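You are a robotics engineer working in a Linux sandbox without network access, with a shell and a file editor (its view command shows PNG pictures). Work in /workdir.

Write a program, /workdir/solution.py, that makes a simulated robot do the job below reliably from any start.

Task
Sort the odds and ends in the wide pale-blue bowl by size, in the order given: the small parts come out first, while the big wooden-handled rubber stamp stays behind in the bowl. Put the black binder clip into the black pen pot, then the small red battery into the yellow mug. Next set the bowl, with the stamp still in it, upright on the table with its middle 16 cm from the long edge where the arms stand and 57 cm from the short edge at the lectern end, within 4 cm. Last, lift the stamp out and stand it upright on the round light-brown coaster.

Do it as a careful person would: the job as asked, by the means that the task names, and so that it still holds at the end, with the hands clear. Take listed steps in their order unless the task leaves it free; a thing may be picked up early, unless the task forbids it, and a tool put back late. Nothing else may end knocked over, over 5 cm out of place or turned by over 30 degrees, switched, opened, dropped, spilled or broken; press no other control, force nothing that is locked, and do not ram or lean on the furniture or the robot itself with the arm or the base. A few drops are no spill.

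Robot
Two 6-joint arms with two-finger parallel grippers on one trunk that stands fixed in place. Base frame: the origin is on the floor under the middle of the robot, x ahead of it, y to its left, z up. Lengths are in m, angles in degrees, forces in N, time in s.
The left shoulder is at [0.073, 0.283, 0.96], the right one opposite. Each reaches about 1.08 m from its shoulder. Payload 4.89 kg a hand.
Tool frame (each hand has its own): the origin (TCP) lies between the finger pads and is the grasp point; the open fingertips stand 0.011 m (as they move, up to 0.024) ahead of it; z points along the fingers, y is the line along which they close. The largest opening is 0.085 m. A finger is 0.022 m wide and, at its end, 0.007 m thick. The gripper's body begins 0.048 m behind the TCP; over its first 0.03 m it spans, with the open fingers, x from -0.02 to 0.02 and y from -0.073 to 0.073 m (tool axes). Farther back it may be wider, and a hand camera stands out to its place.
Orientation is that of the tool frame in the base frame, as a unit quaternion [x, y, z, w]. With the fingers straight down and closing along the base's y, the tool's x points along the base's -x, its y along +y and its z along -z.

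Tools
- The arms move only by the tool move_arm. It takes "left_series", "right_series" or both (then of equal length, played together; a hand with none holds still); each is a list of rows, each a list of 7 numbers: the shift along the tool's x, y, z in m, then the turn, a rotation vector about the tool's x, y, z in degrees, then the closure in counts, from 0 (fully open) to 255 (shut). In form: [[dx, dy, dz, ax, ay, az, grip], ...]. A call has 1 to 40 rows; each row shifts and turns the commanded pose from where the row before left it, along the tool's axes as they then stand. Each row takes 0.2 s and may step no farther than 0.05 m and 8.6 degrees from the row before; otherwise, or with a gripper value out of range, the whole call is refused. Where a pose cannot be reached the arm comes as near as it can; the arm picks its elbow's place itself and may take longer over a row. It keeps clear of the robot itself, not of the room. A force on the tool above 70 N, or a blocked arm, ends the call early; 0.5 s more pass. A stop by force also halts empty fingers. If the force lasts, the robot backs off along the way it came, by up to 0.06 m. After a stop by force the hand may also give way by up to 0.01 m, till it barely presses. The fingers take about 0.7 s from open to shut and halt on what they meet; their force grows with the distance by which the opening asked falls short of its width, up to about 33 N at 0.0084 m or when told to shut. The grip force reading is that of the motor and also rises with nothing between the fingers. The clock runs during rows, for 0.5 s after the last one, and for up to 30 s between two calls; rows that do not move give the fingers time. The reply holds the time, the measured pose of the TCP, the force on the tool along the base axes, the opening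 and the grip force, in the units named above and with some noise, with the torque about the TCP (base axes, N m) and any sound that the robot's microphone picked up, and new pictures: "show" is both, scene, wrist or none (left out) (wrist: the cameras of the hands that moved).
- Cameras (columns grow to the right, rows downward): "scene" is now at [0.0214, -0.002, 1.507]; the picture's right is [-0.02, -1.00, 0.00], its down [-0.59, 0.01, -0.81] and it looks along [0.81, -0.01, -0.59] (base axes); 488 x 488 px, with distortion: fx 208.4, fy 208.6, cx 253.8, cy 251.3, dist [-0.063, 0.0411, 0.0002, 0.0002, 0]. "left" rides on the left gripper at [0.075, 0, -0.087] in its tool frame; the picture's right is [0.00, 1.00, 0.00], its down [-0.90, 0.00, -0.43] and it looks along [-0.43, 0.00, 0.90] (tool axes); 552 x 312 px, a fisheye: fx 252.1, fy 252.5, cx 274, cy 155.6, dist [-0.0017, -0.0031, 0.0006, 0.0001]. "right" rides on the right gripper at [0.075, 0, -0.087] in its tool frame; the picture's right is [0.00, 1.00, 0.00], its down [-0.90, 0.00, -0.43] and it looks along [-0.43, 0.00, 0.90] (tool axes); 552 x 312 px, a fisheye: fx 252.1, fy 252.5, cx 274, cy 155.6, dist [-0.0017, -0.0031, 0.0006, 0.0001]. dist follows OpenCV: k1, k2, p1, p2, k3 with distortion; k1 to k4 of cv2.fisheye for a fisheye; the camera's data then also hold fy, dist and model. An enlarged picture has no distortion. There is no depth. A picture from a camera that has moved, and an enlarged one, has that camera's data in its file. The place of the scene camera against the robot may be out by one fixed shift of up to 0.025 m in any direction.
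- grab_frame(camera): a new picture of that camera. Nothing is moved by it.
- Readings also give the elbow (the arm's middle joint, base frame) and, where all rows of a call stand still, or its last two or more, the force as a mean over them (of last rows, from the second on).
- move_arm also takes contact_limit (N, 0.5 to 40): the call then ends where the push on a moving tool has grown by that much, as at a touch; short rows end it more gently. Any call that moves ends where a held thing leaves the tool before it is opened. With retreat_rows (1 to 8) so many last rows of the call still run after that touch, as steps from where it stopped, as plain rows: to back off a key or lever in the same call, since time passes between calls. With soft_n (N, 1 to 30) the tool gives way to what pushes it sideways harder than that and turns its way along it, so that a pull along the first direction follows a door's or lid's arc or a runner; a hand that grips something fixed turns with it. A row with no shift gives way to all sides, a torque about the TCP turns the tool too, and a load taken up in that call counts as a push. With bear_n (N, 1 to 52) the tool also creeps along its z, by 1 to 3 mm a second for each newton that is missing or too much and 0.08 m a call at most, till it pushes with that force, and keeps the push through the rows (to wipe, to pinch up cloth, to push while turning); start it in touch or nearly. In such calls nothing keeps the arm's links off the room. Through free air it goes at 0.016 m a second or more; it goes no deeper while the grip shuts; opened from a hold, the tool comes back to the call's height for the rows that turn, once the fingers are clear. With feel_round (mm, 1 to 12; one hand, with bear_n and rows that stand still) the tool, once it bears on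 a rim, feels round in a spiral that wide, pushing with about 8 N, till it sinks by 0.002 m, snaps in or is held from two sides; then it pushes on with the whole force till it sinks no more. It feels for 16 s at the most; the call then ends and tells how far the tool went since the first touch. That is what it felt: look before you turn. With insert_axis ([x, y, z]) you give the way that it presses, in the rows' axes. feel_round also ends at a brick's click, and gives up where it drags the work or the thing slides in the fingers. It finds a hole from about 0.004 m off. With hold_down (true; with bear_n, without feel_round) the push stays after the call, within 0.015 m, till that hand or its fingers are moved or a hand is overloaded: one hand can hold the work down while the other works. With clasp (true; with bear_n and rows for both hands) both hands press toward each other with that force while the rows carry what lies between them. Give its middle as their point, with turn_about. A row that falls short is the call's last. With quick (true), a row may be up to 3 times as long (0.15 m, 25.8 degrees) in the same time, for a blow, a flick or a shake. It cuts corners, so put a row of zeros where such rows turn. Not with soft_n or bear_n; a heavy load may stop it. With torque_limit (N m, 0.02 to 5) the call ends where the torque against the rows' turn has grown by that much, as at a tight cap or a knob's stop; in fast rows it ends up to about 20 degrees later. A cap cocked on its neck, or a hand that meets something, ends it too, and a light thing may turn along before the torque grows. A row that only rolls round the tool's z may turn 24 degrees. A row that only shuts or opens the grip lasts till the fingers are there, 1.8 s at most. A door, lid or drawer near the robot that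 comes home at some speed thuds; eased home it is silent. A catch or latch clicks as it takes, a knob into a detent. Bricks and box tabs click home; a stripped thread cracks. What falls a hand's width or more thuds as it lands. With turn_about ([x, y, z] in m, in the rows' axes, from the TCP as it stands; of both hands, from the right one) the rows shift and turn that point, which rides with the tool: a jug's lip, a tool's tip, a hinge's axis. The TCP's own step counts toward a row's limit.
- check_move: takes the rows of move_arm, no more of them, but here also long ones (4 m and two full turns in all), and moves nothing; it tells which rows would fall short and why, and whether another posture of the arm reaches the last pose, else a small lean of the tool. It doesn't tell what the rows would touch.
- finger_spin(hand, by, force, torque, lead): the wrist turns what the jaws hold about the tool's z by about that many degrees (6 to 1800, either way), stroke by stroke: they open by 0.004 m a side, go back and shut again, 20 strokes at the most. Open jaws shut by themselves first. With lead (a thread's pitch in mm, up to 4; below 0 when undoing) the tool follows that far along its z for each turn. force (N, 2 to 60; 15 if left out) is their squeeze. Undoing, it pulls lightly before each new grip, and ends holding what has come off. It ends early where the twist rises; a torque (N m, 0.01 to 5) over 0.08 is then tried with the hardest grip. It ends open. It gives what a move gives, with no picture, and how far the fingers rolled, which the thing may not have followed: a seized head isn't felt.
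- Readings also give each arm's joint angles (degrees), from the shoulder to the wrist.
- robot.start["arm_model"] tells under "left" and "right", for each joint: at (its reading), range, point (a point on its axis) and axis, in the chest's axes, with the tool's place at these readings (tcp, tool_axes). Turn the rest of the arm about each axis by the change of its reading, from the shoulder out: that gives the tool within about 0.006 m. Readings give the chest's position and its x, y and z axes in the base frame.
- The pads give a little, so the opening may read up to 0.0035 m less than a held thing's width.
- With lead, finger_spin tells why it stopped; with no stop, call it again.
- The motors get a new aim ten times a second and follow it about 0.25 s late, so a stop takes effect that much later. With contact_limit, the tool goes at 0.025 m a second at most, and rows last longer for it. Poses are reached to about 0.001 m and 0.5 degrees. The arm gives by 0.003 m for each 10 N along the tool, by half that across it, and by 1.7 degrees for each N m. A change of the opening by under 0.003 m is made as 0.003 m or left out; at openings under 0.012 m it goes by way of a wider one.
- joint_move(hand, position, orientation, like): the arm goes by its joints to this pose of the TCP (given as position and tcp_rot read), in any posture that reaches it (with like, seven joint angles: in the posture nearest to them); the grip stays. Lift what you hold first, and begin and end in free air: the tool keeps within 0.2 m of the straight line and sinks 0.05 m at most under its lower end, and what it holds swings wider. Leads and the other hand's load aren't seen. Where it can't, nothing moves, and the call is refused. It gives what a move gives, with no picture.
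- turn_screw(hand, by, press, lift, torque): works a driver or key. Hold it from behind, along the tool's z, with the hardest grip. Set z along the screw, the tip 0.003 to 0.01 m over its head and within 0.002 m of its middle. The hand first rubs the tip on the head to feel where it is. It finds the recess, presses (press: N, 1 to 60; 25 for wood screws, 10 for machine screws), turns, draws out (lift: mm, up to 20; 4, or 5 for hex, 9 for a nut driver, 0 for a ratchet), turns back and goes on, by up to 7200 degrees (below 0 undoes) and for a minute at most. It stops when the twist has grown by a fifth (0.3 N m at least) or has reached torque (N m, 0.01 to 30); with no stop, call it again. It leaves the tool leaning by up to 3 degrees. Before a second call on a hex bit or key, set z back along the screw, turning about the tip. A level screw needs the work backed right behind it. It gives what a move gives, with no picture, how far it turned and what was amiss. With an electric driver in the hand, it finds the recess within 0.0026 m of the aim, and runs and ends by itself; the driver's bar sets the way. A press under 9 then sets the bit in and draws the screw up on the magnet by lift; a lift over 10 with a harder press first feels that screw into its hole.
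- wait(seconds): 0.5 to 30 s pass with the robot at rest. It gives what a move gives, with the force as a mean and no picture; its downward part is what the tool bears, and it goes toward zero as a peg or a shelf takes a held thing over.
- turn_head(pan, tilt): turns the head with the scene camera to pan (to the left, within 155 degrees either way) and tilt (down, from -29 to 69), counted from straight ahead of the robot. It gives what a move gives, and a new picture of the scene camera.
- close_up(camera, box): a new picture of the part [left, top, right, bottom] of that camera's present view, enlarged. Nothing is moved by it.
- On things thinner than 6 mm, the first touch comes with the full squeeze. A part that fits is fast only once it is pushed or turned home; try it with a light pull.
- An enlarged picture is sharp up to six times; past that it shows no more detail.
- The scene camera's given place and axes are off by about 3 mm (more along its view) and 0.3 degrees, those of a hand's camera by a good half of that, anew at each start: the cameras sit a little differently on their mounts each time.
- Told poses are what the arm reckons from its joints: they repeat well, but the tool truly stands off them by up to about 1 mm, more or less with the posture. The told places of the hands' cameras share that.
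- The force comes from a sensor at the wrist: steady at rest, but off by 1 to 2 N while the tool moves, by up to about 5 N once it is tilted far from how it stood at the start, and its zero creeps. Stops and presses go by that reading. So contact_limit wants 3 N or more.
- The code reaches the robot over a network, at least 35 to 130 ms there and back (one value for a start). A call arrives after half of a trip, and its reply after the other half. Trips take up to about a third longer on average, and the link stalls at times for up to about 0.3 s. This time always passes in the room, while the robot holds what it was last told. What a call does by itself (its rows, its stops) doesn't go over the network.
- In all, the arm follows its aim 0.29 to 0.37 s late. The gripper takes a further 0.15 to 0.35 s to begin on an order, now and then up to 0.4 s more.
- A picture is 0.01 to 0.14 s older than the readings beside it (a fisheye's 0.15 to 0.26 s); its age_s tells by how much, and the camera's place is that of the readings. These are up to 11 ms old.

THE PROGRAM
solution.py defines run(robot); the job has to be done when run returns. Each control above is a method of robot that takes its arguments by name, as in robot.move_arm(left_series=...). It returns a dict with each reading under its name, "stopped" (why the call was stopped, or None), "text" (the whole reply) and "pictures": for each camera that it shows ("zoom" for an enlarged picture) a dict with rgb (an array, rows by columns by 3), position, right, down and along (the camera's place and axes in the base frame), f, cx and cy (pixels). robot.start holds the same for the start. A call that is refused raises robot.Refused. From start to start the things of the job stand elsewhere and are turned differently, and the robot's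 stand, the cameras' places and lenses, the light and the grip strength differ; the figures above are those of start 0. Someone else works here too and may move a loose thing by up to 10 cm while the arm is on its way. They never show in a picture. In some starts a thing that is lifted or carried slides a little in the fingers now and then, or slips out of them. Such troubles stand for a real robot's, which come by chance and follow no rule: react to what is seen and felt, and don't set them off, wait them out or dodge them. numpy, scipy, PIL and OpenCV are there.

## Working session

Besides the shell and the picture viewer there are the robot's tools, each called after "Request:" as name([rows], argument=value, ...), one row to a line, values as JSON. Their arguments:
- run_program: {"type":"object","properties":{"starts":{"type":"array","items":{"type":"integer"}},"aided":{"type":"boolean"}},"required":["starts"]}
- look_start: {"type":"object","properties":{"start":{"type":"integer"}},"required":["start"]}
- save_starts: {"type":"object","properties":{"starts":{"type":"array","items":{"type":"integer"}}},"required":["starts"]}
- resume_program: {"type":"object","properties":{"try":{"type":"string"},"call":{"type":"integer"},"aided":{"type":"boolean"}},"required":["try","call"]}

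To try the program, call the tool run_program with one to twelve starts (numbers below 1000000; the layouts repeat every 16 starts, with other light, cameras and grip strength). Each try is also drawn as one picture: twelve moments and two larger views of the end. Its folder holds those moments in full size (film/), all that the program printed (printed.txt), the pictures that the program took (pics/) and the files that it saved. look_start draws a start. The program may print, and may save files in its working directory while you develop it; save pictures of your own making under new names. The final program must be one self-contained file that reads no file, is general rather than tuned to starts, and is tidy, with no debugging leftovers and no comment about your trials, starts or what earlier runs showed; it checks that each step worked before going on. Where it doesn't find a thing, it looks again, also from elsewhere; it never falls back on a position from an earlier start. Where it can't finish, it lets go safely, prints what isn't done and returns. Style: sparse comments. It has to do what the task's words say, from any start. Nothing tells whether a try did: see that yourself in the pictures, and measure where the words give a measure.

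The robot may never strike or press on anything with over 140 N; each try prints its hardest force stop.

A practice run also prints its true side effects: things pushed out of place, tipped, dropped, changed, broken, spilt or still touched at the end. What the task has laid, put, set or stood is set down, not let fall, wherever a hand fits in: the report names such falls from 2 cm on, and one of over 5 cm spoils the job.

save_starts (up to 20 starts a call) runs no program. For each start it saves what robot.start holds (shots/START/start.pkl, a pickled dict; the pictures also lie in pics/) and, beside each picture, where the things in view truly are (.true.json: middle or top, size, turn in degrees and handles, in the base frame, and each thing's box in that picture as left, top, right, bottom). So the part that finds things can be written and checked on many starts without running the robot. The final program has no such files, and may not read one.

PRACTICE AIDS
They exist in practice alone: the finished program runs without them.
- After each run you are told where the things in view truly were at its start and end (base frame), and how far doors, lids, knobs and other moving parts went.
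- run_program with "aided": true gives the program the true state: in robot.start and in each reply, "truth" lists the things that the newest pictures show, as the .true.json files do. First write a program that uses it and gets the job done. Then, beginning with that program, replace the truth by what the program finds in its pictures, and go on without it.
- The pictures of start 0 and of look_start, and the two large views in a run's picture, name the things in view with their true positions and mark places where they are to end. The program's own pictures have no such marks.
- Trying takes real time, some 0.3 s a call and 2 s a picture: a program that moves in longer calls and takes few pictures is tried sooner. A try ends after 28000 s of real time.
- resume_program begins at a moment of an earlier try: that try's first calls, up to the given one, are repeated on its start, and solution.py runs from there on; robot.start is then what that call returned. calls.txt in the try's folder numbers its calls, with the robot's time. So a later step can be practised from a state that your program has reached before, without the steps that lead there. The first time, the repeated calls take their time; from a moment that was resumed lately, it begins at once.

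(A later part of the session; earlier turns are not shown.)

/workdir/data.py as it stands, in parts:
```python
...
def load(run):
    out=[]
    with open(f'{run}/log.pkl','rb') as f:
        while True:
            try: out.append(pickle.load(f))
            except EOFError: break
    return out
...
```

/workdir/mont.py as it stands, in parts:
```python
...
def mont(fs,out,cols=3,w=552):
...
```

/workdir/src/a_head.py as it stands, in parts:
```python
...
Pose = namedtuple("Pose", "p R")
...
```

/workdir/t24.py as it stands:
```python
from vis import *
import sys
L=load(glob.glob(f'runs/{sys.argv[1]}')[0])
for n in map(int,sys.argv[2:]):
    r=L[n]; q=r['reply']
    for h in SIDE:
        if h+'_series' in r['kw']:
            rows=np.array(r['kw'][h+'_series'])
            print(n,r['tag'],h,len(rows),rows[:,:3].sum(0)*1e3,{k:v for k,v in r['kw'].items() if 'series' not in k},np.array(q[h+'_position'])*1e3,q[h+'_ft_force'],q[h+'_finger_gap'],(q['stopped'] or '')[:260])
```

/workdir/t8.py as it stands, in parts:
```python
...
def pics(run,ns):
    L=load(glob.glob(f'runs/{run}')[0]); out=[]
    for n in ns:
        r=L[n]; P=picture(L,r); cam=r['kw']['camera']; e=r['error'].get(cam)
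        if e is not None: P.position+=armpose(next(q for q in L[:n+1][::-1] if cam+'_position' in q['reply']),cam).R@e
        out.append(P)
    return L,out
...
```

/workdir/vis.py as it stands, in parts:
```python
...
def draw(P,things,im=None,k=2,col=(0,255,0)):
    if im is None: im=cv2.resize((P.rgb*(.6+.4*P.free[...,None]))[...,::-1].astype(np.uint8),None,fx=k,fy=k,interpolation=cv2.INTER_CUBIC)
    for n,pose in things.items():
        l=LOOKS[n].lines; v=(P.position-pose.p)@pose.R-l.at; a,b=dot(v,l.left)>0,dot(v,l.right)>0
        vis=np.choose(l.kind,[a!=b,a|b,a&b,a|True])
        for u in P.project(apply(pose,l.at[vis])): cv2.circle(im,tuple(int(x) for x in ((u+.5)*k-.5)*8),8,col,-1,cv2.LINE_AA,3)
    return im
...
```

Request:
run_program(starts=[1,2,4,14,7,9], aided=true)

```text
start 1: the program ran to its end; ended at 713 s after 175 calls; force stops 0; side effects: stamp was dragged, not carried; picture: runs/020_start1/film.png
truly, at the start (base frame, m): binder clip middle [0.85, 0.038, 0.762], turned -1.0 degrees; pen pot middle [0.936, 0.223, 0.799], turned -140.0 degrees; rechargeable cell middle [0.841, -0.016, 0.761], turned 0.0 degrees; mug middle [0.777, -0.301, 0.797], turned -142.0 degrees; rinsing bowl middle [0.85, 0.0, 0.783], turned 0.0 degrees; meeting table top [0.94, -0.243, 0.75], turned 0.0 degrees; rubber stamp middle [0.881, -0.005, 0.792], turned 0.0 degrees; coaster middle [1.032, 0.036, 0.753], turned 173.0 degrees; water glass middle [0.71, 0.43, 0.81], turned 0.0 degrees
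truly, at the end (base frame, m): binder clip middle [0.878, -0.042, 0.756], turned -151.0 degrees; pen pot middle [0.936, 0.223, 0.799], turned -140.0 degrees; rechargeable cell middle [0.911, -0.049, 0.761], turned 34.0 degrees; mug middle [0.777, -0.301, 0.797], turned -142.0 degrees; rinsing bowl middle [0.92, -0.026, 0.783], turned 34.0 degrees; meeting table top [0.94, -0.243, 0.75], turned 0.0 degrees; rubber stamp middle [0.941, -0.001, 0.792], turned 44.0 degrees; coaster middle [1.032, 0.036, 0.753], turned 173.0 degrees; water glass middle [0.71, 0.43, 0.81], turned 0.0 degrees
truly, parts that move: phone stopwatch key slides from 0 (shut) to 1 (open) mm: -0 at the start, -0 to -0 on the way, -0 at the end; speech length dial turns from 0 (shut) to 180 (open) degrees: 0 at the start, 0 to 0 on the way, 0 at the end; timer power switch slides from 0 (shut) to 12 (open) mm: 0 at the start, 0 to 0 on the way, 0 at the end; start and stop key slides from 0 (shut) to 2 (open) mm: -0 at the start, -0 to -0 on the way, -0 at the end
Stopped: the clip could not be moved.
Not done: the binder clip is not in the pen pot; the battery is not in the mug; the bowl is not in its place; the stamp does not stand on the coaster.

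start 2: the program ran to its end; ended at 390 s after 129 calls; force stops 0; side effects: none; picture: runs/020_start2/film.png
truly, at the start (base frame, m): binder clip middle [0.8, 0.088, 0.762], turned -1.0 degrees; pen pot middle [0.968, 0.235, 0.799], turned -48.0 degrees; rechargeable cell middle [0.791, 0.034, 0.761], turned 0.0 degrees; mug middle [0.644, -0.323, 0.797], turned -44.0 degrees; rinsing bowl middle [0.8, 0.05, 0.783], turned 0.0 degrees; meeting table top [0.89, -0.192, 0.75], turned 0.0 degrees; rubber stamp middle [0.831, 0.045, 0.792], turned 0.0 degrees; coaster middle [0.97, 0.101, 0.753], turned 71.0 degrees; water glass middle [0.66, 0.48, 0.81], turned 0.0 degrees
truly, at the end (base frame, m): binder clip middle [0.83, 0.098, 0.773], turned -154.0 degrees; pen pot middle [0.968, 0.235, 0.799], turned -48.0 degrees; rechargeable cell middle [0.793, 0.035, 0.761], turned 0.0 degrees; mug middle [0.644, -0.323, 0.797], turned -44.0 degrees; rinsing bowl middle [0.802, 0.05, 0.783], turned 0.0 degrees; meeting table top [0.89, -0.192, 0.75], turned 0.0 degrees; rubber stamp middle [0.833, 0.045, 0.792], turned 0.0 degrees; coaster middle [0.97, 0.101, 0.753], turned 71.0 degrees; water glass middle [0.66, 0.48, 0.81], turned 0.0 degrees; agenda middle [0.66, 0.632, 0.75], its own corners [[0.562, 0.549, 0.751], [0.771, 0.567, 0.75], [0.758, 0.715, 0.75], [0.549, 0.697, 0.75]], 100% lying open
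truly, parts that move: phone stopwatch key slides from 0 (shut) to 1 (open) mm: -0 at the start, -0 to -0 on the way, -0 at the end; speech length dial turns from 0 (shut) to 180 (open) degrees: 0 at the start, 0 to 0 on the way, 0 at the end; start and stop key slides from 0 (shut) to 2 (open) mm: -0 at the start, -0 to -0 on the way, -0 at the end; reset key slides from 0 (shut) to 2 (open) mm: -0 at the start, -0 to -0 on the way, -0 at the end; timer power switch slides from 0 (shut) to 12 (open) mm: 0 at the start, 0 to 0 on the way, 0 at the end
Stopped: the clip is not to be seen.
Not done: the binder clip is not in the pen pot; the battery is not in the mug; the bowl is not in its place; the stamp does not stand on the coaster.

start 4: the program ran to its end; ended at 599 s after 160 calls; force stops 0; side effects: none; picture: runs/020_start4/film.png
truly, at the start (base frame, m): binder clip middle [0.8, 0.088, 0.762], turned -1.0 degrees; pen pot middle [0.857, 0.442, 0.799], turned -100.0 degrees; rechargeable cell middle [0.791, 0.034, 0.761], turned 0.0 degrees; mug middle [0.643, -0.114, 0.797], turned -145.0 degrees; rinsing bowl middle [0.8, 0.05, 0.783], turned 0.0 degrees; meeting table top [0.89, -0.192, 0.75], turned 0.0 degrees; rubber stamp middle [0.831, 0.045, 0.792], turned 0.0 degrees; coaster middle [0.99, 0.055, 0.753], turned 0.0 degrees; water glass middle [0.66, 0.48, 0.81], turned 0.0 degrees
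truly, at the end (base frame, m): binder clip middle [0.809, 0.1, 0.762], turned 18.0 degrees; pen pot middle [0.857, 0.442, 0.799], turned -100.0 degrees; rechargeable cell middle [0.751, 0.071, 0.761], turned 137.0 degrees; mug middle [0.643, -0.114, 0.797], turned -145.0 degrees; rinsing bowl middle [0.793, 0.066, 0.783], turned -38.0 degrees; meeting table top [0.89, -0.192, 0.75], turned 0.0 degrees; rubber stamp middle [0.783, 0.043, 0.792], turned -44.0 degrees; coaster middle [0.99, 0.055, 0.753], turned 0.0 degrees; water glass middle [0.66, 0.48, 0.81], turned 0.0 degrees; agenda middle [0.66, 0.632, 0.75], its own corners [[0.562, 0.549, 0.751], [0.771, 0.567, 0.75], [0.758, 0.715, 0.75], [0.549, 0.697, 0.75]], 100% lying open
truly, parts that move: phone stopwatch key slides from 0 (shut) to 1 (open) mm: -0 at the start, -0 to -0 on the way, -0 at the end; speech length dial turns from 0 (shut) to 180 (open) degrees: 0 at the start, 0 to 0 on the way, 0 at the end; start and stop key slides from 0 (shut) to 2 (open) mm: -0 at the start, -0 to -0 on the way, -0 at the end; reset key slides from 0 (shut) to 2 (open) mm: -0 at the start, -0 to -0 on the way, -0 at the end; timer power switch slides from 0 (shut) to 12 (open) mm: 0 at the start, 0 to 0 on the way, 0 at the end
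Stopped: the clip could not be moved.
Not done: the binder clip is not in the pen pot; the battery is not in the mug; the bowl is not in its place; the stamp does not stand on the coaster.

start 14: the program ran to its end; ended at 381 s after 145 calls; force stops 0; side effects: none; picture: runs/020_start14/film.png
truly, at the start (base frame, m): binder clip middle [0.85, 0.038, 0.762], turned -1.0 degrees; pen pot middle [0.822, 0.39, 0.799], turned 33.0 degrees; rechargeable cell middle [0.841, -0.016, 0.761], turned 0.0 degrees; mug middle [0.756, -0.377, 0.797], turned 97.0 degrees; rinsing bowl middle [0.85, 0.0, 0.783], turned 0.0 degrees; meeting table top [0.94, -0.243, 0.75], turned 0.0 degrees; rubber stamp middle [0.881, -0.005, 0.792], turned 0.0 degrees; coaster middle [0.982, 0.171, 0.753], turned -40.0 degrees; water glass middle [0.71, 0.43, 0.81], turned 0.0 degrees; tall glass middle [0.93, -0.25, 0.825], turned 0.0 degrees; agenda middle [0.71, 0.582, 0.75], its own corners [[0.612, 0.499, 0.751], [0.821, 0.517, 0.75], [0.808, 0.665, 0.75], [0.599, 0.647, 0.75]], 100% lying open
truly, at the end (base frame, m): binder clip middle [0.825, 0.384, 0.779], turned 51.0 degrees; pen pot middle [0.822, 0.39, 0.799], turned 33.0 degrees; rechargeable cell middle [0.763, -0.395, 0.764], turned -35.0 degrees; mug middle [0.756, -0.377, 0.797], turned 97.0 degrees; rinsing bowl middle [0.839, 0.005, 0.783], turned 0.0 degrees; meeting table top [0.94, -0.243, 0.75], turned 0.0 degrees; rubber stamp middle [0.87, 0.0, 0.792], turned 0.0 degrees; coaster middle [0.982, 0.171, 0.753], turned -40.0 degrees; water glass middle [0.71, 0.43, 0.81], turned 0.0 degrees
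truly, parts that move: phone stopwatch key slides from 0 (shut) to 1 (open) mm: -0 at the start, -0 to -0 on the way, -0 at the end; speech length dial turns from 0 (shut) to 180 (open) degrees: 0 at the start, 0 to 0 on the way, 0 at the end; timer power switch slides from 0 (shut) to 12 (open) mm: 0 at the start, 0 to 0 on the way, 0 at the end
Not done: the bowl is not in its place; the stamp does not stand on the coaster.

start 7: the program ran to its end; ended at 428 s after 175 calls; force stops 0; side effects: none; picture: runs/020_start7/film.png
truly, at the start (base frame, m): binder clip middle [0.8, 0.138, 0.762], turned -1.0 degrees; pen pot middle [0.82, 0.5, 0.799], turned -177.0 degrees; rechargeable cell middle [0.791, 0.084, 0.761], turned 0.0 degrees; mug middle [0.646, -0.073, 0.797], turned 50.0 degrees; rinsing bowl middle [0.8, 0.1, 0.783], turned 0.0 degrees; meeting table top [0.89, -0.143, 0.75], turned 0.0 degrees; rubber stamp middle [0.831, 0.095, 0.792], turned 0.0 degrees; coaster middle [0.991, 0.202, 0.753], turned -88.0 degrees; water glass middle [0.66, 0.53, 0.81], turned 0.0 degrees; tall glass middle [0.88, -0.15, 0.825], turned 0.0 degrees
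truly, at the end (base frame, m): binder clip middle [0.761, 0.063, 0.778], turned -18.0 degrees; pen pot middle [0.82, 0.5, 0.799], turned -177.0 degrees; rechargeable cell middle [0.793, 0.086, 0.761], turned 8.0 degrees; mug middle [0.646, -0.073, 0.797], turned 50.0 degrees; rinsing bowl middle [0.802, 0.1, 0.783], turned 0.0 degrees; meeting table top [0.89, -0.143, 0.75], turned 0.0 degrees; rubber stamp middle [0.833, 0.095, 0.792], turned 0.0 degrees; coaster middle [0.991, 0.202, 0.753], turned -88.0 degrees; water glass middle [0.66, 0.53, 0.81], turned 0.0 degrees
truly, parts that move: bell plunger slides from 0 (shut) to 6 (open) mm: -0 at the start, -0 to -0 on the way, -0 at the end; phone stopwatch key slides from 0 (shut) to 1 (open) mm: -0 at the start, -0 to -0 on the way, -0 at the end; speech length dial turns from 0 (shut) to 180 (open) degrees: 0 at the start, 0 to 0 on the way, 0 at the end; start and stop key slides from 0 (shut) to 2 (open) mm: -0 at the start, -0 to -0 on the way, -0 at the end; timer power switch slides from 0 (shut) to 12 (open) mm: 0 at the start, 0 to 0 on the way, 0 at the end; reset key slides from 0 (shut) to 2 (open) mm: -0 at the start, -0 to -0 on the way, -0 at the end; orange microphone switch slides from 0 (shut) to 10 (open) mm: -0 at the start, -0 to -0 on the way, -0 at the end
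Stopped: the clip is not to be seen.
Not done: the binder clip is not in the pen pot; the battery is not in the mug; the bowl is not in its place; the stamp does not stand on the coaster.

start 9: the program ran to its end; ended at 1004 s after 306 calls; force stops 0; side effects: none; picture: runs/020_start9/film.png
truly, at the start (base frame, m): binder clip middle [0.85, 0.038, 0.762], turned -1.0 degrees; pen pot middle [0.952, 0.395, 0.799], turned -69.0 degrees; rechargeable cell middle [0.841, -0.016, 0.761], turned 0.0 degrees; mug middle [0.745, -0.168, 0.797], turned 115.0 degrees; rinsing bowl middle [0.85, 0.0, 0.783], turned 0.0 degrees; meeting table top [0.94, -0.243, 0.75], turned 0.0 degrees; rubber stamp middle [0.881, -0.005, 0.792], turned 0.0 degrees; coaster middle [0.94, 0.157, 0.753], turned 8.0 degrees; water glass middle [0.71, 0.43, 0.81], turned 0.0 degrees; agenda middle [0.71, 0.582, 0.75], its own corners [[0.612, 0.499, 0.751], [0.821, 0.517, 0.75], [0.808, 0.665, 0.75], [0.599, 0.647, 0.75]], 100% lying open; sugar sachet middle [0.865, 0.525, 0.752], turned -35.0 degrees; marker cap middle [0.754, 0.683, 0.76], turned -79.0 degrees; mobile phone middle [0.655, 0.708, 0.755], turned 3.0 degrees; phone stopwatch key middle [0.716, 0.711, 0.761], slid to -0.0 (shut 0.0, open 0.001); felt marker middle [0.811, 0.693, 0.758], turned -79.0 degrees
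truly, at the end (base frame, m): binder clip middle [0.954, 0.396, 0.779], turned 110.0 degrees; pen pot middle [0.952, 0.395, 0.799], turned -69.0 degrees; rechargeable cell middle [0.752, -0.191, 0.764], turned -131.0 degrees; mug middle [0.745, -0.168, 0.797], turned 115.0 degrees; rinsing bowl middle [0.89, 0.001, 0.783], turned -23.0 degrees; meeting table top [0.94, -0.243, 0.75], turned 0.0 degrees; rubber stamp middle [0.917, -0.004, 0.792], turned -29.0 degrees; coaster middle [0.94, 0.157, 0.753], turned 8.0 degrees; water glass middle [0.71, 0.43, 0.81], turned 0.0 degrees
truly, parts that move: phone stopwatch key slides from 0 (shut) to 1 (open) mm: -0 at the start, -0 to -0 on the way, -0 at the end; speech length dial turns from 0 (shut) to 180 (open) degrees: 0 at the start, 0 to 0 on the way, 0 at the end; timer power switch slides from 0 (shut) to 12 (open) mm: 0 at the start, 0 to 0 on the way, 0 at the end; start and stop key slides from 0 (shut) to 2 (open) mm: -0 at the start, -0 to -0 on the way, -0 at the end; reset key slides from 0 (shut) to 2 (open) mm: -0 at the start, -0 to -0 on the way, -0 at the end
Not done: the bowl is not in its place; the stamp does not stand on the coaster.
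```

```bash
cd /workdir; for s in 1 4; do echo == $s; grep -E "choose|~ truth (clip|bowl)|FAULT|shut|!!| clip (ok|NO)" runs/020_start$s/out.txt | cut -c1-140 | sed -n '8,60p'; done
```

```text
== 1
   ~ truth clip [0.836, -0.016, 0.858] -> [0.811, 0.026, 0.756] 160.0 166 call 27
       33 clip ok  0.51 0.85 [0.807, 0.013, 0.761] tilt 7 err [1.2, 0.4, 3.6]
    -> choose clip pot NONE cpu 4.2
    -> choose clip bowl NONE cpu 7.6
    -> choose drag clip left score 3.6/7.3 z [0.03, 0.08, -1.0] by [5.2, -29.5, 0.0] lift 0.0015 cpu 18.1
       36 clip ok  0.55 0.88 [0.806, 0.013, 0.761] tilt 7 err [0.6, 0.3, 3.6]
   ~ truth clip [0.811, 0.026, 0.756] -> [0.816, 0.001, 0.756] 159.0 166 call 39
   ~ truth bowl [0.85, 0.0, 0.783] -> [0.853, -0.015, 0.783] 1.0 0 call 39
       45 clip ok  0.60 0.89 [0.812, -0.013, 0.761] tilt 7 err [2.1, -0.4, 3.6]
    -> choose clip pot left score -4.7/-10.8 at [0.821, 0.006, 0.782] z [-0.01, 0.15, -0.99] w 0.015 cpu 4.1
    -> choose clip bowl NONE cpu 10.4
    -> choose drag clip left score 7.0/9.2 z [0.0, 0.0, -1.0] by [2.6, -14.8, 0.0] lift 0.0015 cpu 19.4
       48 clip ok  0.56 0.77 [0.81, -0.012, 0.761] tilt 7 err [0.7, 0.1, 3.6]
   ~ truth clip [0.815, 0.001, 0.756] -> [0.818, -0.011, 0.756] 158.0 166 call 51
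       57 clip ok  0.57 0.87 [0.814, -0.024, 0.761] tilt 7 err [1.5, 0.3, 3.6]
    -> choose clip pot left score 0.3/-8.6 at [0.815, -0.024, 0.783] z [0.01, 0.15, -0.99] w 0.037 cpu 4.6
    -> choose drag clip left score 7.0/0.9 z [0.0, 0.0, -1.0] by [15.0, 26.0, 0.0] lift -0.0025 cpu 20.6
       60 clip ok  0.54 0.85 [0.813, -0.023, 0.761] tilt 7 err [0.5, 0.9, 3.6]
       69 clip ok  0.59 0.88 [0.813, -0.024, 0.761] tilt 7 err [1.2, 0.2, 3.6]
    -> choose clip pot left score 0.6/-8.3 at [0.815, -0.024, 0.783] z [0.01, 0.15, -0.99] w 0.037 cpu 4.1
       72 clip ok  0.62 0.89 [0.813, -0.024, 0.761] tilt 7 err [0.3, 0.3, 3.6]
   ~ truth clip [0.818, -0.011, 0.756] -> [0.799, -0.006, 0.756] -157.0 166 call 74
   ~ truth bowl [0.853, -0.016, 0.783] -> [0.845, 0.001, 0.783] 26.0 0 call 74
    shut 0.0059
   !! take clip Setback 
   ~ truth clip [0.799, -0.006, 0.756] -> [0.797, -0.014, 0.756] -156.0 166 call 75
   ~ truth bowl [0.845, 0.001, 0.783] -> [0.842, -0.007, 0.783] 28.0 0 call 75
       81 clip ok  0.53 0.79 [0.803, -0.027, 0.761] tilt 7 err [0.9, -0.0, 3.6]
    -> choose clip pot NONE cpu 4.0
    -> choose clip bowl NONE cpu 7.2
    -> choose drag clip right score 6.9/1.9 z [0.13, 0.05, -0.99] by [23.0, -19.3, 0.0] lift -0.0025 cpu 21.1
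       86 clip ok  0.48 0.76 [0.803, -0.03, 0.761] tilt 7 err [0.7, -3.0, 3.6]
   ~ truth clip [0.797, -0.014, 0.756] -> [0.821, -0.031, 0.766] -156.0 171 call 89
   ~ truth bowl [0.843, -0.007, 0.783] -> [0.863, -0.019, 0.783] 30.0 0 call 89
   ~ truth clip [0.821, -0.031, 0.766] -> [0.819, -0.03, 0.756] -154.0 166 call 90
       96 clip ok  0.45 0.75 [0.826, -0.041, 0.761] tilt 7 err [0.7, 1.9, 3.6]
    -> choose clip pot NONE cpu 4.1
    -> choose clip bowl NONE cpu 6.7
    -> choose drag clip right score 6.8/1.1 z [0.13, 0.06, -0.99] by [28.2, -10.3, 0.0] lift -0.0025 cpu 18.5
       101 clip ok  0.47 0.78 [0.826, -0.045, 0.761] tilt 7 err [0.4, -2.4, 3.6]
   !! push  Setback 
       108 clip ok  0.46 0.65 [0.826, -0.042, 0.761] tilt 7 err [0.8, 1.0, 3.6]
    -> choose clip pot NONE cpu 4.4
    -> choose clip bowl NONE cpu 7.7
    -> choose drag clip right score 6.9/1.2 z [0.13, 0.06, -0.99] by [28.2, -10.3, 0.0] lift -0.0025 cpu 19.4
   ~ truth clip [0.819, -0.029, 0.756] -> [0.849, -0.037, 0.766] -154.0 170 call 114
   ~ truth bowl [0.864, -0.019, 0.783] -> [0.891, -0.023, 0.783] 32.0 0 call 114
   ~ truth clip [0.849, -0.037, 0.766] -> [0.847, -0.036, 0.756] -151.0 166 call 115
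       124 clip ok  0.45 0.92 [0.855, -0.049, 0.761] tilt 7 err [0.9, 0.1, 3.6]
    -> choose clip pot NONE cpu 4.2
    -> choose clip bowl NONE cpu 6.2
    -> choose drag clip right score 6.6/0.2 z [0.12, 0.06, -0.99] by [28.2, -10.3, 0.0] lift -0.0025 cpu 17.8
       129 clip ok  0.44 0.66 [0.855, -0.052, 0.761] tilt 7 err [0.8, -2.9, 3.6]
== 4
   ~ truth clip [0.778, 0.073, 0.857] -> [0.771, 0.084, 0.762] 110.0 0 call 25
       31 clip ok  0.55 0.85 [0.782, 0.089, 0.761] tilt 7 err [-2.0, 0.3, -2.4]
    -> choose clip pot left score -3.2/-12.1 at [0.78, 0.084, 0.783] z [-0.07, 0.18, -0.98] w 0.037 cpu 4.5
    -> choose clip bowl NONE cpu 9.6
    -> choose drag clip left score 5.0/7.9 z [-0.05, 0.13, -0.99] by [30.0, 0.0, 0.0] lift 0.0015 cpu 16.4
       34 clip ok  0.57 0.88 [0.783, 0.09, 0.761] tilt 7 err [-1.4, 1.5, -2.4]
   ~ truth clip [0.77, 0.084, 0.762] -> [0.796, 0.084, 0.762] 111.0 1 call 37
       43 clip ok  0.52 0.83 [0.807, 0.09, 0.761] tilt 7 err [-2.2, 1.2, -2.4]
    -> choose clip pot left score -0.4/-9.4 at [0.812, 0.091, 0.781] z [-0.06, 0.03, -1.0] w 0.037 cpu 4.5
    -> choose clip bowl NONE cpu 11.5
    -> choose drag clip left score 6.9/1.9 z [0.0, 0.0, -1.0] by [-28.2, -10.3, 0.0] lift -0.0025 cpu 12.0
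       46 clip ok  0.46 0.76 [0.808, 0.09, 0.761] tilt 7 err [-1.5, 1.1, -2.4]
       55 clip ok  0.52 0.83 [0.808, 0.09, 0.761] tilt 7 err [-1.6, 0.8, -2.4]
    -> choose clip pot left score -0.1/-9.2 at [0.813, 0.091, 0.781] z [-0.06, 0.03, -1.0] w 0.037 cpu 4.2
    -> choose clip bowl NONE cpu 11.9
       58 clip ok  0.68 0.97 [0.808, 0.09, 0.761] tilt 7 err [-1.6, 0.2, -2.4]
   ~ truth clip [0.796, 0.084, 0.762] -> [0.793, 0.093, 0.762] 68.0 0 call 60
   ~ truth bowl [0.799, 0.05, 0.783] -> [0.787, 0.051, 0.783] -20.0 0 call 60
    shut 0.0091
   !! take clip Setback 
   ~ truth clip [0.793, 0.093, 0.762] -> [0.802, 0.096, 0.762] 64.0 0 call 61
   ~ truth bowl [0.787, 0.051, 0.783] -> [0.797, 0.055, 0.783] -24.0 0 call 61
       67 clip ok  0.48 0.77 [0.813, 0.09, 0.761] tilt 7 err [-2.3, 0.4, -2.4]
    -> choose clip pot left score -1.1/-9.7 at [0.807, 0.088, 0.783] z [0.09, 0.18, -0.98] w 0.037 cpu 3.8
    -> choose clip bowl NONE cpu 16.8
    -> choose drag clip left score 6.0/8.1 z [0.23, 0.17, -0.96] by [11.5, -9.6, 0.0] lift 0.0015 cpu 19.7
       70 clip ok  0.53 0.90 [0.814, 0.091, 0.761] tilt 7 err [-1.4, 1.3, -2.4]
   ~ truth clip [0.802, 0.097, 0.762] -> [0.813, 0.088, 0.762] 65.0 0 call 73
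       79 clip ok  0.67 0.70 [0.823, 0.084, 0.761] tilt 7 err [-2.7, 2.1, -2.4]
    -> choose clip pot left score -0.6/-6.6 at [0.803, 0.092, 0.782] z [-0.09, 0.12, -0.99] w 0.015 cpu 4.3
    -> choose clip bowl NONE cpu 8.6
    -> choose drag stamp left score 7.0/8.4 z [0.0, 0.0, -1.0] by [-28.2, -10.3, 0.0] lift 0.004 cpu 20.5
    shut 0.0297
       94 clip ok  0.67 0.77 [0.824, 0.083, 0.761] tilt 7 err [-2.3, 1.6, -2.4]
    -> choose clip pot left score 1.4/-7.4 at [0.826, 0.078, 0.783] z [0.08, 0.18, -0.98] w 0.037 cpu 4.7
       97 clip ok  0.59 0.94 [0.824, 0.083, 0.761] tilt 7 err [-2.0, 0.7, -2.4]
   ~ truth clip [0.813, 0.088, 0.762] -> [0.82, 0.105, 0.762] 39.0 0 call 99
   ~ truth bowl [0.798, 0.055, 0.783] -> [0.792, 0.067, 0.783] -37.0 0 call 99
    shut 0.0028
   !! take clip Setback 
   ~ truth clip [0.82, 0.105, 0.762] -> [0.82, 0.101, 0.762] 41.0 0 call 100
       106 clip ok  0.50 0.86 [0.828, 0.091, 0.761] tilt 7 err [-1.3, 1.3, -2.4]
    -> choose clip pot left score -3.3/-12.2 at [0.826, 0.086, 0.784] z [0.22, 0.12, -0.97] w 0.037 cpu 4.6
    -> choose clip bowl left score -7.0/-6.2 at [0.813, 0.107, 0.782] z [-0.04, 0.15, -0.99] w 0.015 cpu 11.4
    -> choose drag clip right score 6.8/10.5 z [0.11, 0.09, -0.99] by [2.6, -14.8, 0.0] lift 0.0015 cpu 37.4
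   !! push  Setback 
       117 clip ok  0.65 0.72 [0.828, 0.092, 0.761] tilt 7 err [-1.8, 1.7, -2.4]
    -> choose clip pot left score -3.5/-12.4 at [0.826, 0.086, 0.784] z [0.21, 0.13, -0.97] w 0.037 cpu 4.4
    -> choose clip bowl left score -7.8/-7.3 at [0.822, 0.09, 0.783] z [0.15, 0.2, -0.97] w 0.037 cpu 10.6
    -> choose drag clip right score 6.8/10.3 z [0.1, 0.09, -0.99] by [2.6, -14.8, 0.0] lift 0.0015 cpu 44.1
   ~ truth clip [0.82, 0.101, 0.762] -> [0.821, 0.093, 0.764] 45.0 7 call 125
       133 clip ok  0.66 0.70 [0.83, 0.085, 0.761] tilt 7 err [-2.3, 1.7, -2.4]
    -> choose clip pot left score 0.1/-8.8 at [0.828, 0.079, 0.784] z [0.21, 0.14, -0.97] w 0.037 cpu 4.5
```

```bash
cd /workdir; for s in 2 7; do echo == $s; grep -E "choose|~ truth (clip|bowl)|FAULT|shut|!!| clip (ok|NO)" runs/020_start$s/out.txt | cut -c1-140 | sed -n '6,40p'; done
```

```text
== 2
   ~ truth clip [0.8, 0.101, 0.861] -> [0.849, 0.071, 0.859] 179.0 8 call 27
   FAULT drop clip [848.7, 80.3, 875.0]
   ~ truth clip [0.849, 0.071, 0.859] -> [0.829, 0.097, 0.774] -155.0 150 call 28
       34 clip ok  0.37 0.89 [0.836, 0.083, 0.761] tilt 7 err [13.4, -27.0, -14.4]
    -> choose clip pot NONE cpu 4.0
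    -> choose clip bowl NONE cpu 5.9
       38 clip ok  0.40 0.87 [0.836, 0.083, 0.761] tilt 7 err [13.4, -26.8, -14.4]
    -> choose clip pot NONE cpu 3.8
    -> choose clip bowl NONE cpu 5.9
       42 clip ok  0.39 0.91 [0.837, 0.083, 0.761] tilt 7 err [13.5, -26.9, -14.4]
    -> choose clip pot NONE cpu 3.6
    -> choose clip bowl NONE cpu 5.4
       46 clip ok  0.46 0.93 [0.836, 0.082, 0.767] tilt 8 err [12.7, -27.9, -9.3]
    -> choose clip pot left score -6.0/-13.2 at [0.833, 0.072, 0.786] z [0.2, 0.31, -0.93] w 0.032 cpu 5.4
    -> choose clip bowl NONE cpu 12.1
       49 clip ok  0.25 0.95 [0.835, 0.082, 0.767] tilt 8 err [11.9, -28.2, -9.3]
   !! take clip Setback 
       56 clip NO  0.28 0.90 [0.837, 0.083, 0.761] tilt 7 err [13.8, -27.6, -13.4]
       58 clip NO  0.24 0.72 [0.78, 0.193, 0.76] tilt 90 err [-49.7, 95.2, 2.0]
       58 clip NO  0.24 0.71 [0.873, -0.048, 0.76] tilt 90 err [42.7, -145.9, 2.0]
       58 clip NO  0.24 0.71 [0.909, 0.056, 0.76] tilt 90 err [79.0, -42.0, 2.0]
       64 clip ok  0.40 0.90 [0.837, 0.082, 0.764] tilt 1 err [13.6, -28.9, -8.9]
    -> choose clip pot NONE cpu 4.6
    -> choose clip bowl NONE cpu 9.7
       68 clip NO  0.27 0.94 [0.838, 0.081, 0.764] tilt 90 err [8.4, -17.4, 6.0]
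       70 clip NO  0.20 0.81 [0.776, 0.151, 0.76] tilt 90 err [-54.1, 53.0, 2.0]
       70 clip NO  0.27 0.69 [0.722, 0.126, 0.76] tilt 90 err [-108.1, 28.0, 2.0]
       70 clip NO  0.24 0.70 [0.934, 0.055, 0.766] tilt 90 err [104.5, -43.3, 8.0]
       76 clip NO  0.28 0.93 [0.838, 0.08, 0.764] tilt 90 err [8.4, -17.5, 6.0]
       78 clip NO  0.21 0.95 [0.872, 0.085, 0.76] tilt 90 err [41.8, -12.6, 2.0]
       78 clip NO  0.25 0.80 [0.915, 0.127, 0.766] tilt 90 err [85.5, 28.6, 8.0]
       78 clip ok  0.30 0.69 [0.718, 0.185, 0.76] tilt 90 err [-112.4, 87.2, 2.0]
       82 clip NO  0.16 0.88 [0.779, 0.165, 0.76] tilt 90 err [-51.3, 67.5, 2.0]
       85 clip NO  0.26 0.85 [0.801, -0.033, 0.76] tilt 90 err [-29.4, -131.0, 2.0]
       85 clip ok  0.32 0.79 [0.845, -0.021, 0.76] tilt 90 err [15.1, -119.1, 2.0]
== 7
   ~ truth clip [0.801, 0.15, 0.859] -> [0.74, 0.096, 0.857] 47.0 8 call 26
   FAULT drop clip [742.9, 92.4, 875.0]
   ~ truth clip [0.74, 0.096, 0.857] -> [0.767, 0.075, 0.779] 73.0 97 call 27
       33 clip ok  0.36 0.85 [0.764, 0.077, 0.764] tilt 90 err [-3.2, 1.7, -0.0]
    -> choose clip pot left score 5.3/1.8 at [0.764, 0.078, 0.808] z [-0.02, -0.07, -1.0] w 0.015 cpu 2.3
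       36 clip ok  0.30 0.91 [0.763, 0.076, 0.764] tilt 90 err [-3.7, 1.5, -0.0]
    shut 0.0144
   ~ truth clip [0.768, 0.075, 0.78] -> [0.768, 0.08, 0.852] 73.0 97 call 39
   ~ truth clip [0.768, 0.08, 0.852] -> [0.782, 0.047, 0.847] 28.0 97 call 40
   FAULT drop clip [780.5, 49.9, 875.0]
   ~ truth clip [0.782, 0.047, 0.847] -> [0.759, 0.062, 0.779] -16.0 93 call 41
       47 clip NO  0.25 0.87 [0.845, 0.064, 0.764] tilt 90 err [85.7, 1.8, -0.0]
       49 clip NO  0.19 0.78 [0.751, 0.015, 0.76] tilt 90 err [-8.1, -47.3, -4.0]
       49 clip NO  0.17 0.80 [0.8, 0.002, 0.76] tilt 90 err [40.9, -59.8, -4.0]
       49 clip NO  0.22 0.70 [0.752, 0.194, 0.76] tilt 90 err [-7.4, 132.1, -4.0]
       56 clip NO  0.23 0.91 [0.847, 0.065, 0.764] tilt 90 err [88.2, 2.8, -0.0]
       58 clip NO  0.26 0.89 [0.687, 0.037, 0.76] tilt 90 err [-71.5, -25.2, -4.0]
       58 clip NO  0.22 0.88 [0.851, -0.085, 0.76] tilt 90 err [92.2, -146.9, -4.0]
       58 clip NO  0.13 0.89 [0.806, 0.021, 0.761] tilt 7 err [32.7, -44.4, -19.4]
       60 clip ok  0.30 0.98 [0.841, 0.163, 0.761] tilt 7 err [94.8, 107.6, -19.4]
       64 clip NO  0.19 0.94 [0.83, 0.189, 0.771] tilt 85 err [56.8, 127.7, -7.9]
       64 clip NO  0.18 0.99 [0.761, 0.18, 0.76] tilt 90 err [2.2, 117.5, -4.0]
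       64 clip NO  0.14 0.89 [0.877, 0.139, 0.76] tilt 90 err [118.5, 76.8, -4.0]
       66 clip NO  0.19 1.00 [0.75, 0.053, 0.761] tilt 7 err [-10.7, -23.7, -19.4]
       66 clip NO  0.16 0.98 [0.8, 0.02, 0.761] tilt 7 err [28.9, -34.6, -19.4]
       66 clip NO  0.16 0.86 [0.639, -0.025, 0.76] tilt 90 err [-119.6, -87.3, -4.0]
       68 clip NO  0.16 0.99 [0.741, 0.135, 0.761] tilt 7 err [-30.4, 80.6, -19.4]
       68 clip NO  0.20 0.88 [0.729, 0.074, 0.761] tilt 7 err [-19.7, 22.0, -19.4]
       68 clip NO  0.15 0.95 [0.792, 0.179, 0.764] tilt 90 err [32.8, 117.2, -0.0]
       70 clip ok  0.30 0.87 [0.843, 0.021, 0.76] tilt 90 err [83.7, -40.7, -4.0]
       74 clip NO  0.28 0.80 [0.763, 0.015, 0.788] tilt 101 err [-7.1, -37.3, 11.5]
       74 clip ok  0.28 0.80 [0.763, 0.015, 0.788] tilt 101 err [-7.1, -37.3, 11.5]
       78 clip ok  0.44 0.97 [0.78, 0.063, 0.767] tilt 82 err [7.3, 4.9, -13.3]
       78 clip ok  0.36 0.74 [0.99, 0.0, 0.76] tilt 90 err [230.6, -61.8, -4.0]
       82 clip NO  0.07 0.80 [0.951, -0.011, 0.76] tilt 90 err [192.0, -72.6, -4.0]
```

```bash
cd /workdir; cat > t26.py <<'E'
from t8 import *
import sys
ims=[]
for a in sys.argv[1:]:
    run,n=a.split(':'); L=load(glob.glob(f'runs/{run}')[0]); n=int(n)
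    while L[n]['call']!='close_up': n-=1
    L,(P,)=pics(run,[n]); T={k:Pose(*v) for k,v in L[min(n+1,len(L)-1)]['things'].items()}
    ims.append(draw(P,{k:v for k,v in T.items() if k in('clip',)},k=2))
mont(ims,'v/m.png',4,420)
E
python t26.py 020_start1:31 020_start1:69 020_start1:72 020_start1:81 020_start4:31 020_start4:55 020_start4:58 020_start4:94 020_start2:32 020_start2:34 020_start7:45 020_start7:47; python t24.py 020_start1 73 74 75 87 88 89 90| cut -c1-180;  python t24.py 020_start4 59 60 61 98 99 | cut -c1-180
```

```text
73 take clip left 10 [-0.1 -0.2 98.5] {'contact_limit': 4.0} [814.8 -23.6 782.4] [0.0, 0.1, -0.2] 0.0483 
74 take clip left 7 [0. 0. 0.] {} [816.4 -24.4 791.4] [0.8, -0.8, 13.1] 0.0059 
75 back_off  left 1 [0. 0. 0.] {} [816.6 -25.  795.1] [0.5, 0.4, -1.0] 0.0489 
87 push  right 9 [ 0.3  0.4 97.1] {'contact_limit': 3.0} [798.1 -29.4 795.9] [-0.1, 0.6, 0.0] 0.0081 stopped in row 8 (right hand): the force on the tool changed by as much as was 
88 push  right 2 [0.3 0.  2.5] {} [798.2 -29.3 795.8] [-0.9, 0.2, 3.2] 0.0081 
89 push  right 5 [-15.6 -30.1   2.2] {'contact_limit': 8.0} [824.  -50.  795.5] [-1.3, 0.4, 3.6] 0.0081 
90 back_off  right 9 [  0.7   0.1 -85.7] {} [812.6 -55.3 877.8] [0.4, -0.3, -0.2] 0.0081 
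59 take clip left 10 [-0.2 -1.  98. ] {'contact_limit': 4.0} [812.6  90.7 780.5] [-0.7, -0.1, 0.2] 0.0483 
60 take clip left 7 [0. 0. 0.] {} [814.   89.9 787.9] [0.6, -1.8, 11.6] 0.0091 
61 back_off  left 1 [0. 0. 0.] {} [814.1  89.6 787.8] [0.0, -0.1, -0.9] 0.0486 
98 take clip left 10 [ 0.2  0.5 99.4] {'contact_limit': 4.0} [825.8  77.1 783. ] [-1.4, 0.1, -0.4] 0.0479 
99 take clip left 7 [0. 0. 0.] {} [826.6  75.6 791. ] [-1.5, -2.3, 13.0] 0.0028 
```

View /workdir/v/m.png

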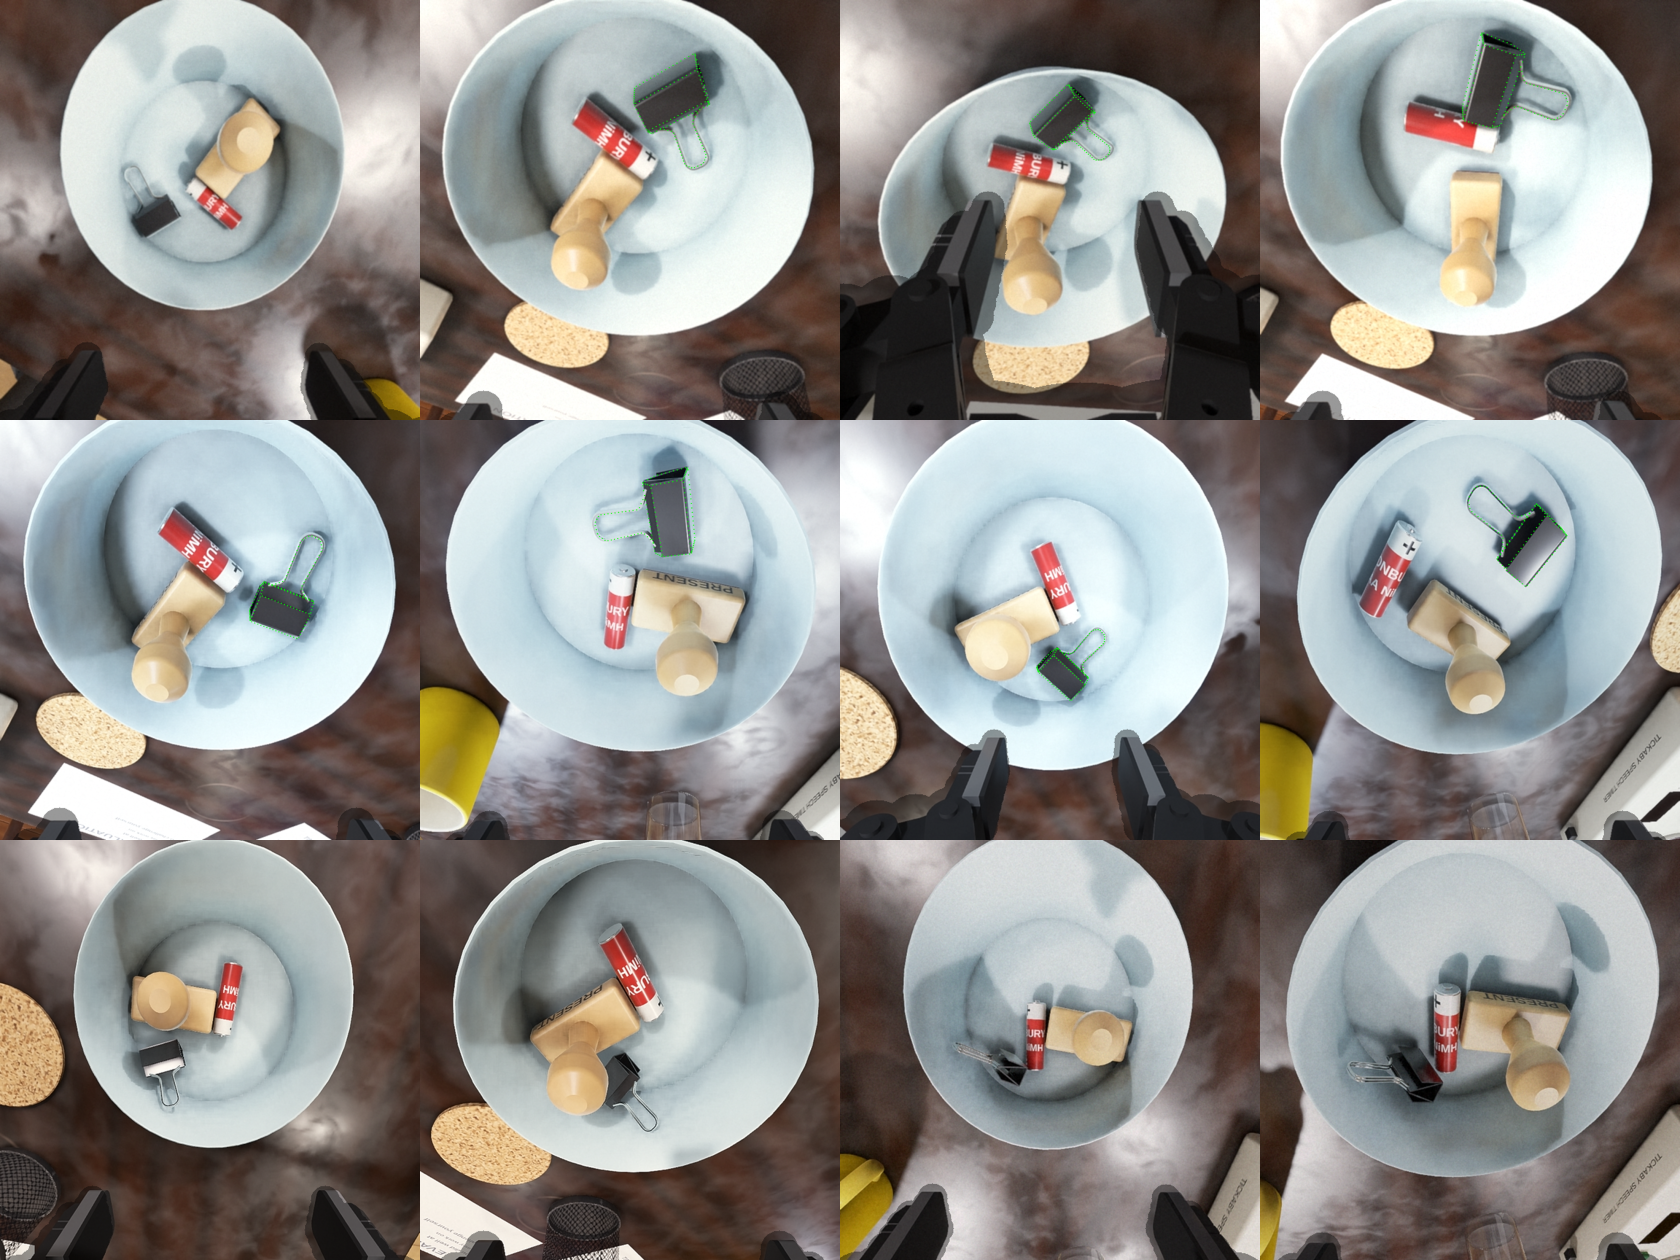

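```bash
cd /workdir; for s in 9 14; do echo == $s; grep -E "choose|FAULT|shut|!!" runs/020_start$s/out.txt | cut -c1-120 | grep -v "bowl NONE" | sed -n '3,60p'; done; grep -hE "~ truth (pot|mug|coaster)" runs/0*/out.txt | head
```

```text
== 9
   FAULT drop clip [820.5, 17.6, 875.0]
    -> choose clip pot left score 0.9/-8.1 at [0.825, 0.027, 0.783] z [-0.13, -0.05, -0.99] w 0.037 cpu 4.5
    -> choose drag clip left score 7.0/9.4 z [0.0, 0.0, -1.0] by [11.5, 9.6, 0.0] lift 0.0015 cpu 18.3
    -> choose clip pot left score 3.7/-5.3 at [0.831, 0.03, 0.783] z [-0.11, -0.11, -0.99] w 0.037 cpu 4.5
    shut 0.0069
   !! take clip Setback 
    -> choose clip pot left score -6.1/-12.1 at [0.816, 0.026, 0.784] z [0.0, 0.22, -0.98] w 0.032 cpu 4.0
    -> choose drag stamp right score 7.0/7.2 z [0.4, 0.13, -0.91] by [7.5, 13.0, 0.0] lift 0.004 cpu 20.9
   !! take stamp Setback 
   !! move_aside  Setback 
    -> choose clip pot left score -6.1/-12.1 at [0.817, 0.026, 0.784] z [0.0, 0.22, -0.98] w 0.032 cpu 4.0
    -> choose drag clip left score 6.9/6.8 z [0.0, 0.0, -1.0] by [30.0, 0.0, 0.0] lift -0.0025 cpu 18.6
    -> choose clip pot left score -7.4/-16.5 at [0.851, 0.03, 0.782] z [0.04, 0.13, -0.99] w 0.037 cpu 3.6
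    -> choose drag clip left score 6.8/5.5 z [0.08, 0.03, -1.0] by [30.0, 0.0, 0.0] lift -0.0025 cpu 18.6
    -> choose clip pot left score -7.3/-13.4 at [0.871, 0.025, 0.783] z [0.09, 0.17, -0.98] w 0.032 cpu 3.6
    -> choose drag clip left score 6.6/2.7 z [0.12, -0.11, -0.99] by [30.0, 0.0, 0.0] lift -0.0025 cpu 16.0
    -> choose clip pot left score 0.7/-8.5 at [0.911, 0.029, 0.784] z [0.22, 0.12, -0.97] w 0.037 cpu 3.4
    -> choose drag stamp right score 7.0/8.4 z [0.4, 0.13, -0.91] by [-15.0, 0.0, 0.0] lift 0.004 cpu 12.2
   !! take stamp Setback 
   !! move_aside  Setback 
    -> choose clip pot left score 1.1/-8.0 at [0.911, 0.028, 0.784] z [0.22, 0.12, -0.97] w 0.037 cpu 3.7
    shut 0.0388
   FAULT drop clip [855.4, 11.4, 875.0]
    -> choose clip pot left score 5.4/1.6 at [0.842, 0.015, 0.808] z [0.06, -0.03, -1.0] w 0.015 cpu 1.9
    shut 0.0144
    -> choose battery mug right score 6.5/1.4 at [0.854, -0.023, 0.782] z [0.02, 0.1, -1.0] w 0.014 cpu 1.6
    shut 0.0144
   FAULT drop battery [866.7, -32.0, 875.0]
    -> choose battery mug NONE cpu 0.9
    -> choose drag battery left score 4.4/4.3 z [0.03, -0.43, -0.9] by [2.6, 14.8, 0.0] lift -0.0012 cpu 12.9
    -> choose battery mug NONE cpu 0.6
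    -> choose drag battery left score 4.6/0.4 z [0.13, -0.5, -0.86] by [-2.6, 14.8, 0.0] lift -0.0012 cpu 6.4
    -> choose battery mug right score -1.2/-6.0 at [0.857, -0.022, 0.782] z [0.02, -0.1, -1.0] w 0.014 cpu 1.2
    -> choose battery bowl right score -3.8/-5.0 at [0.861, -0.026, 0.781] z [-0.06, 0.04, -1.0] w 0.014 cpu 1.0
    -> choose drag stamp right score 7.0/7.5 z [0.4, 0.12, -0.91] by [7.5, 13.0, 0.0] lift 0.004 cpu 5.2
    shut 0.0293
    -> choose battery mug left score 5.5/-2.1 at [0.856, -0.016, 0.784] z [-0.01, -0.25, -0.97] w 0.014 cpu 1.5
    shut 0.014
   FAULT drop battery [838.2, -19.9, 875.0]
    -> choose battery mug NONE cpu 0.6
    -> choose drag battery left score 5.8/11.8 z [-0.02, -0.44, -0.9] by [-5.2, 29.5, 0.0] lift -0.0012 cpu 10.2
    -> choose battery mug NONE cpu 0.6
    -> choose drag battery left score 6.4/10.2 z [0.04, -0.29, -0.96] by [2.6, 14.8, 0.0] lift -0.0012 cpu 10.4
    -> choose battery mug right score 0.1/-4.9 at [0.87, -0.032, 0.782] z [0.04, -0.09, -1.0] w 0.014 cpu 1.3
    -> choose drag battery left score 4.5/6.4 z [-0.14, -0.4, -0.91] by [2.6, 14.8, 0.0] lift -0.0012 cpu 7.9
    -> choose battery mug right score 3.1/-1.7 at [0.862, -0.017, 0.782] z [0.04, -0.09, -1.0] w 0.014 cpu 1.3
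    shut 0.0144
== 14
   FAULT drop clip [855.2, 53.7, 875.0]
    -> choose clip pot left score 5.1/1.6 at [0.881, 0.036, 0.808] z [-0.01, -0.21, -0.98] w 0.015 cpu 2.3
    shut 0.0143
   FAULT drop clip [806.6, 29.7, 875.0]
    -> choose clip pot left score 5.4/1.9 at [0.814, 0.026, 0.808] z [0.0, 0.0, -1.0] w 0.015 cpu 2.4
    shut 0.0143
    -> choose battery mug right score 4.5/-0.6 at [0.845, -0.039, 0.782] z [-0.07, 0.07, -1.0] w 0.014 cpu 0.9
    shut 0.0143
   FAULT drop battery [816.7, 39.4, 875.0]
    -> choose battery mug right score -4.0/-8.6 at [0.827, -0.016, 0.784] z [0.21, 0.13, -0.97] w 0.014 cpu 1.2
    -> choose battery bowl right score -4.0/-3.3 at [0.845, 0.029, 0.784] z [0.16, -0.15, -0.98] w 0.014 cpu 3.0
    -> choose drag battery right score 0.2/6.2 z [0.21, 0.06, -0.98] by [-14.1, 5.1, 0.0] lift -0.0012 cpu 5.3
    -> choose battery mug right score 0.3/-4.5 at [0.812, -0.01, 0.782] z [0.1, 0.18, -0.98] w 0.014 cpu 1.4
    -> choose drag battery right score 3.8/9.3 z [0.13, 0.24, -0.96] by [-14.1, 5.1, 0.0] lift -0.0012 cpu 7.1
    -> choose battery mug right score 3.7/-1.0 at [0.804, 0.003, 0.784] z [-0.12, 0.22, -0.97] w 0.014 cpu 1.5
    shut 0.014
   FAULT drop battery [822.0, 60.9, 875.0]
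    -> choose battery mug right score 4.2/-0.9 at [0.81, -0.01, 0.782] z [-0.06, 0.03, -1.0] w 0.014 cpu 1.0
    shut 0.0143
   ~ truth pot [0.921, 0.418, 0.799] -> [0.92, 0.417, 0.857] 21.0 0 call 43
   ~ truth pot [0.92, 0.417, 0.857] -> [0.806, 0.475, 0.79] 56.0 90 call 44
   ~ truth pot [0.806, 0.475, 0.79] -> [0.804, 0.473, 0.789] 57.0 91 call 45
   ~ truth coaster [1.028, 0.041, 0.753] -> [1.031, 0.04, 0.753] -114.0 0 call 218
   ~ truth pot [0.935, 0.221, 0.799] -> [0.932, 0.228, 0.799] -143.0 0 call 130
   ~ truth coaster [1.032, 0.036, 0.753] -> [1.035, 0.032, 0.753] 174.0 0 call 130
   ~ truth pot [0.92, 0.419, 0.799] -> [0.838, 0.452, 0.799] 21.0 0 call 24
```

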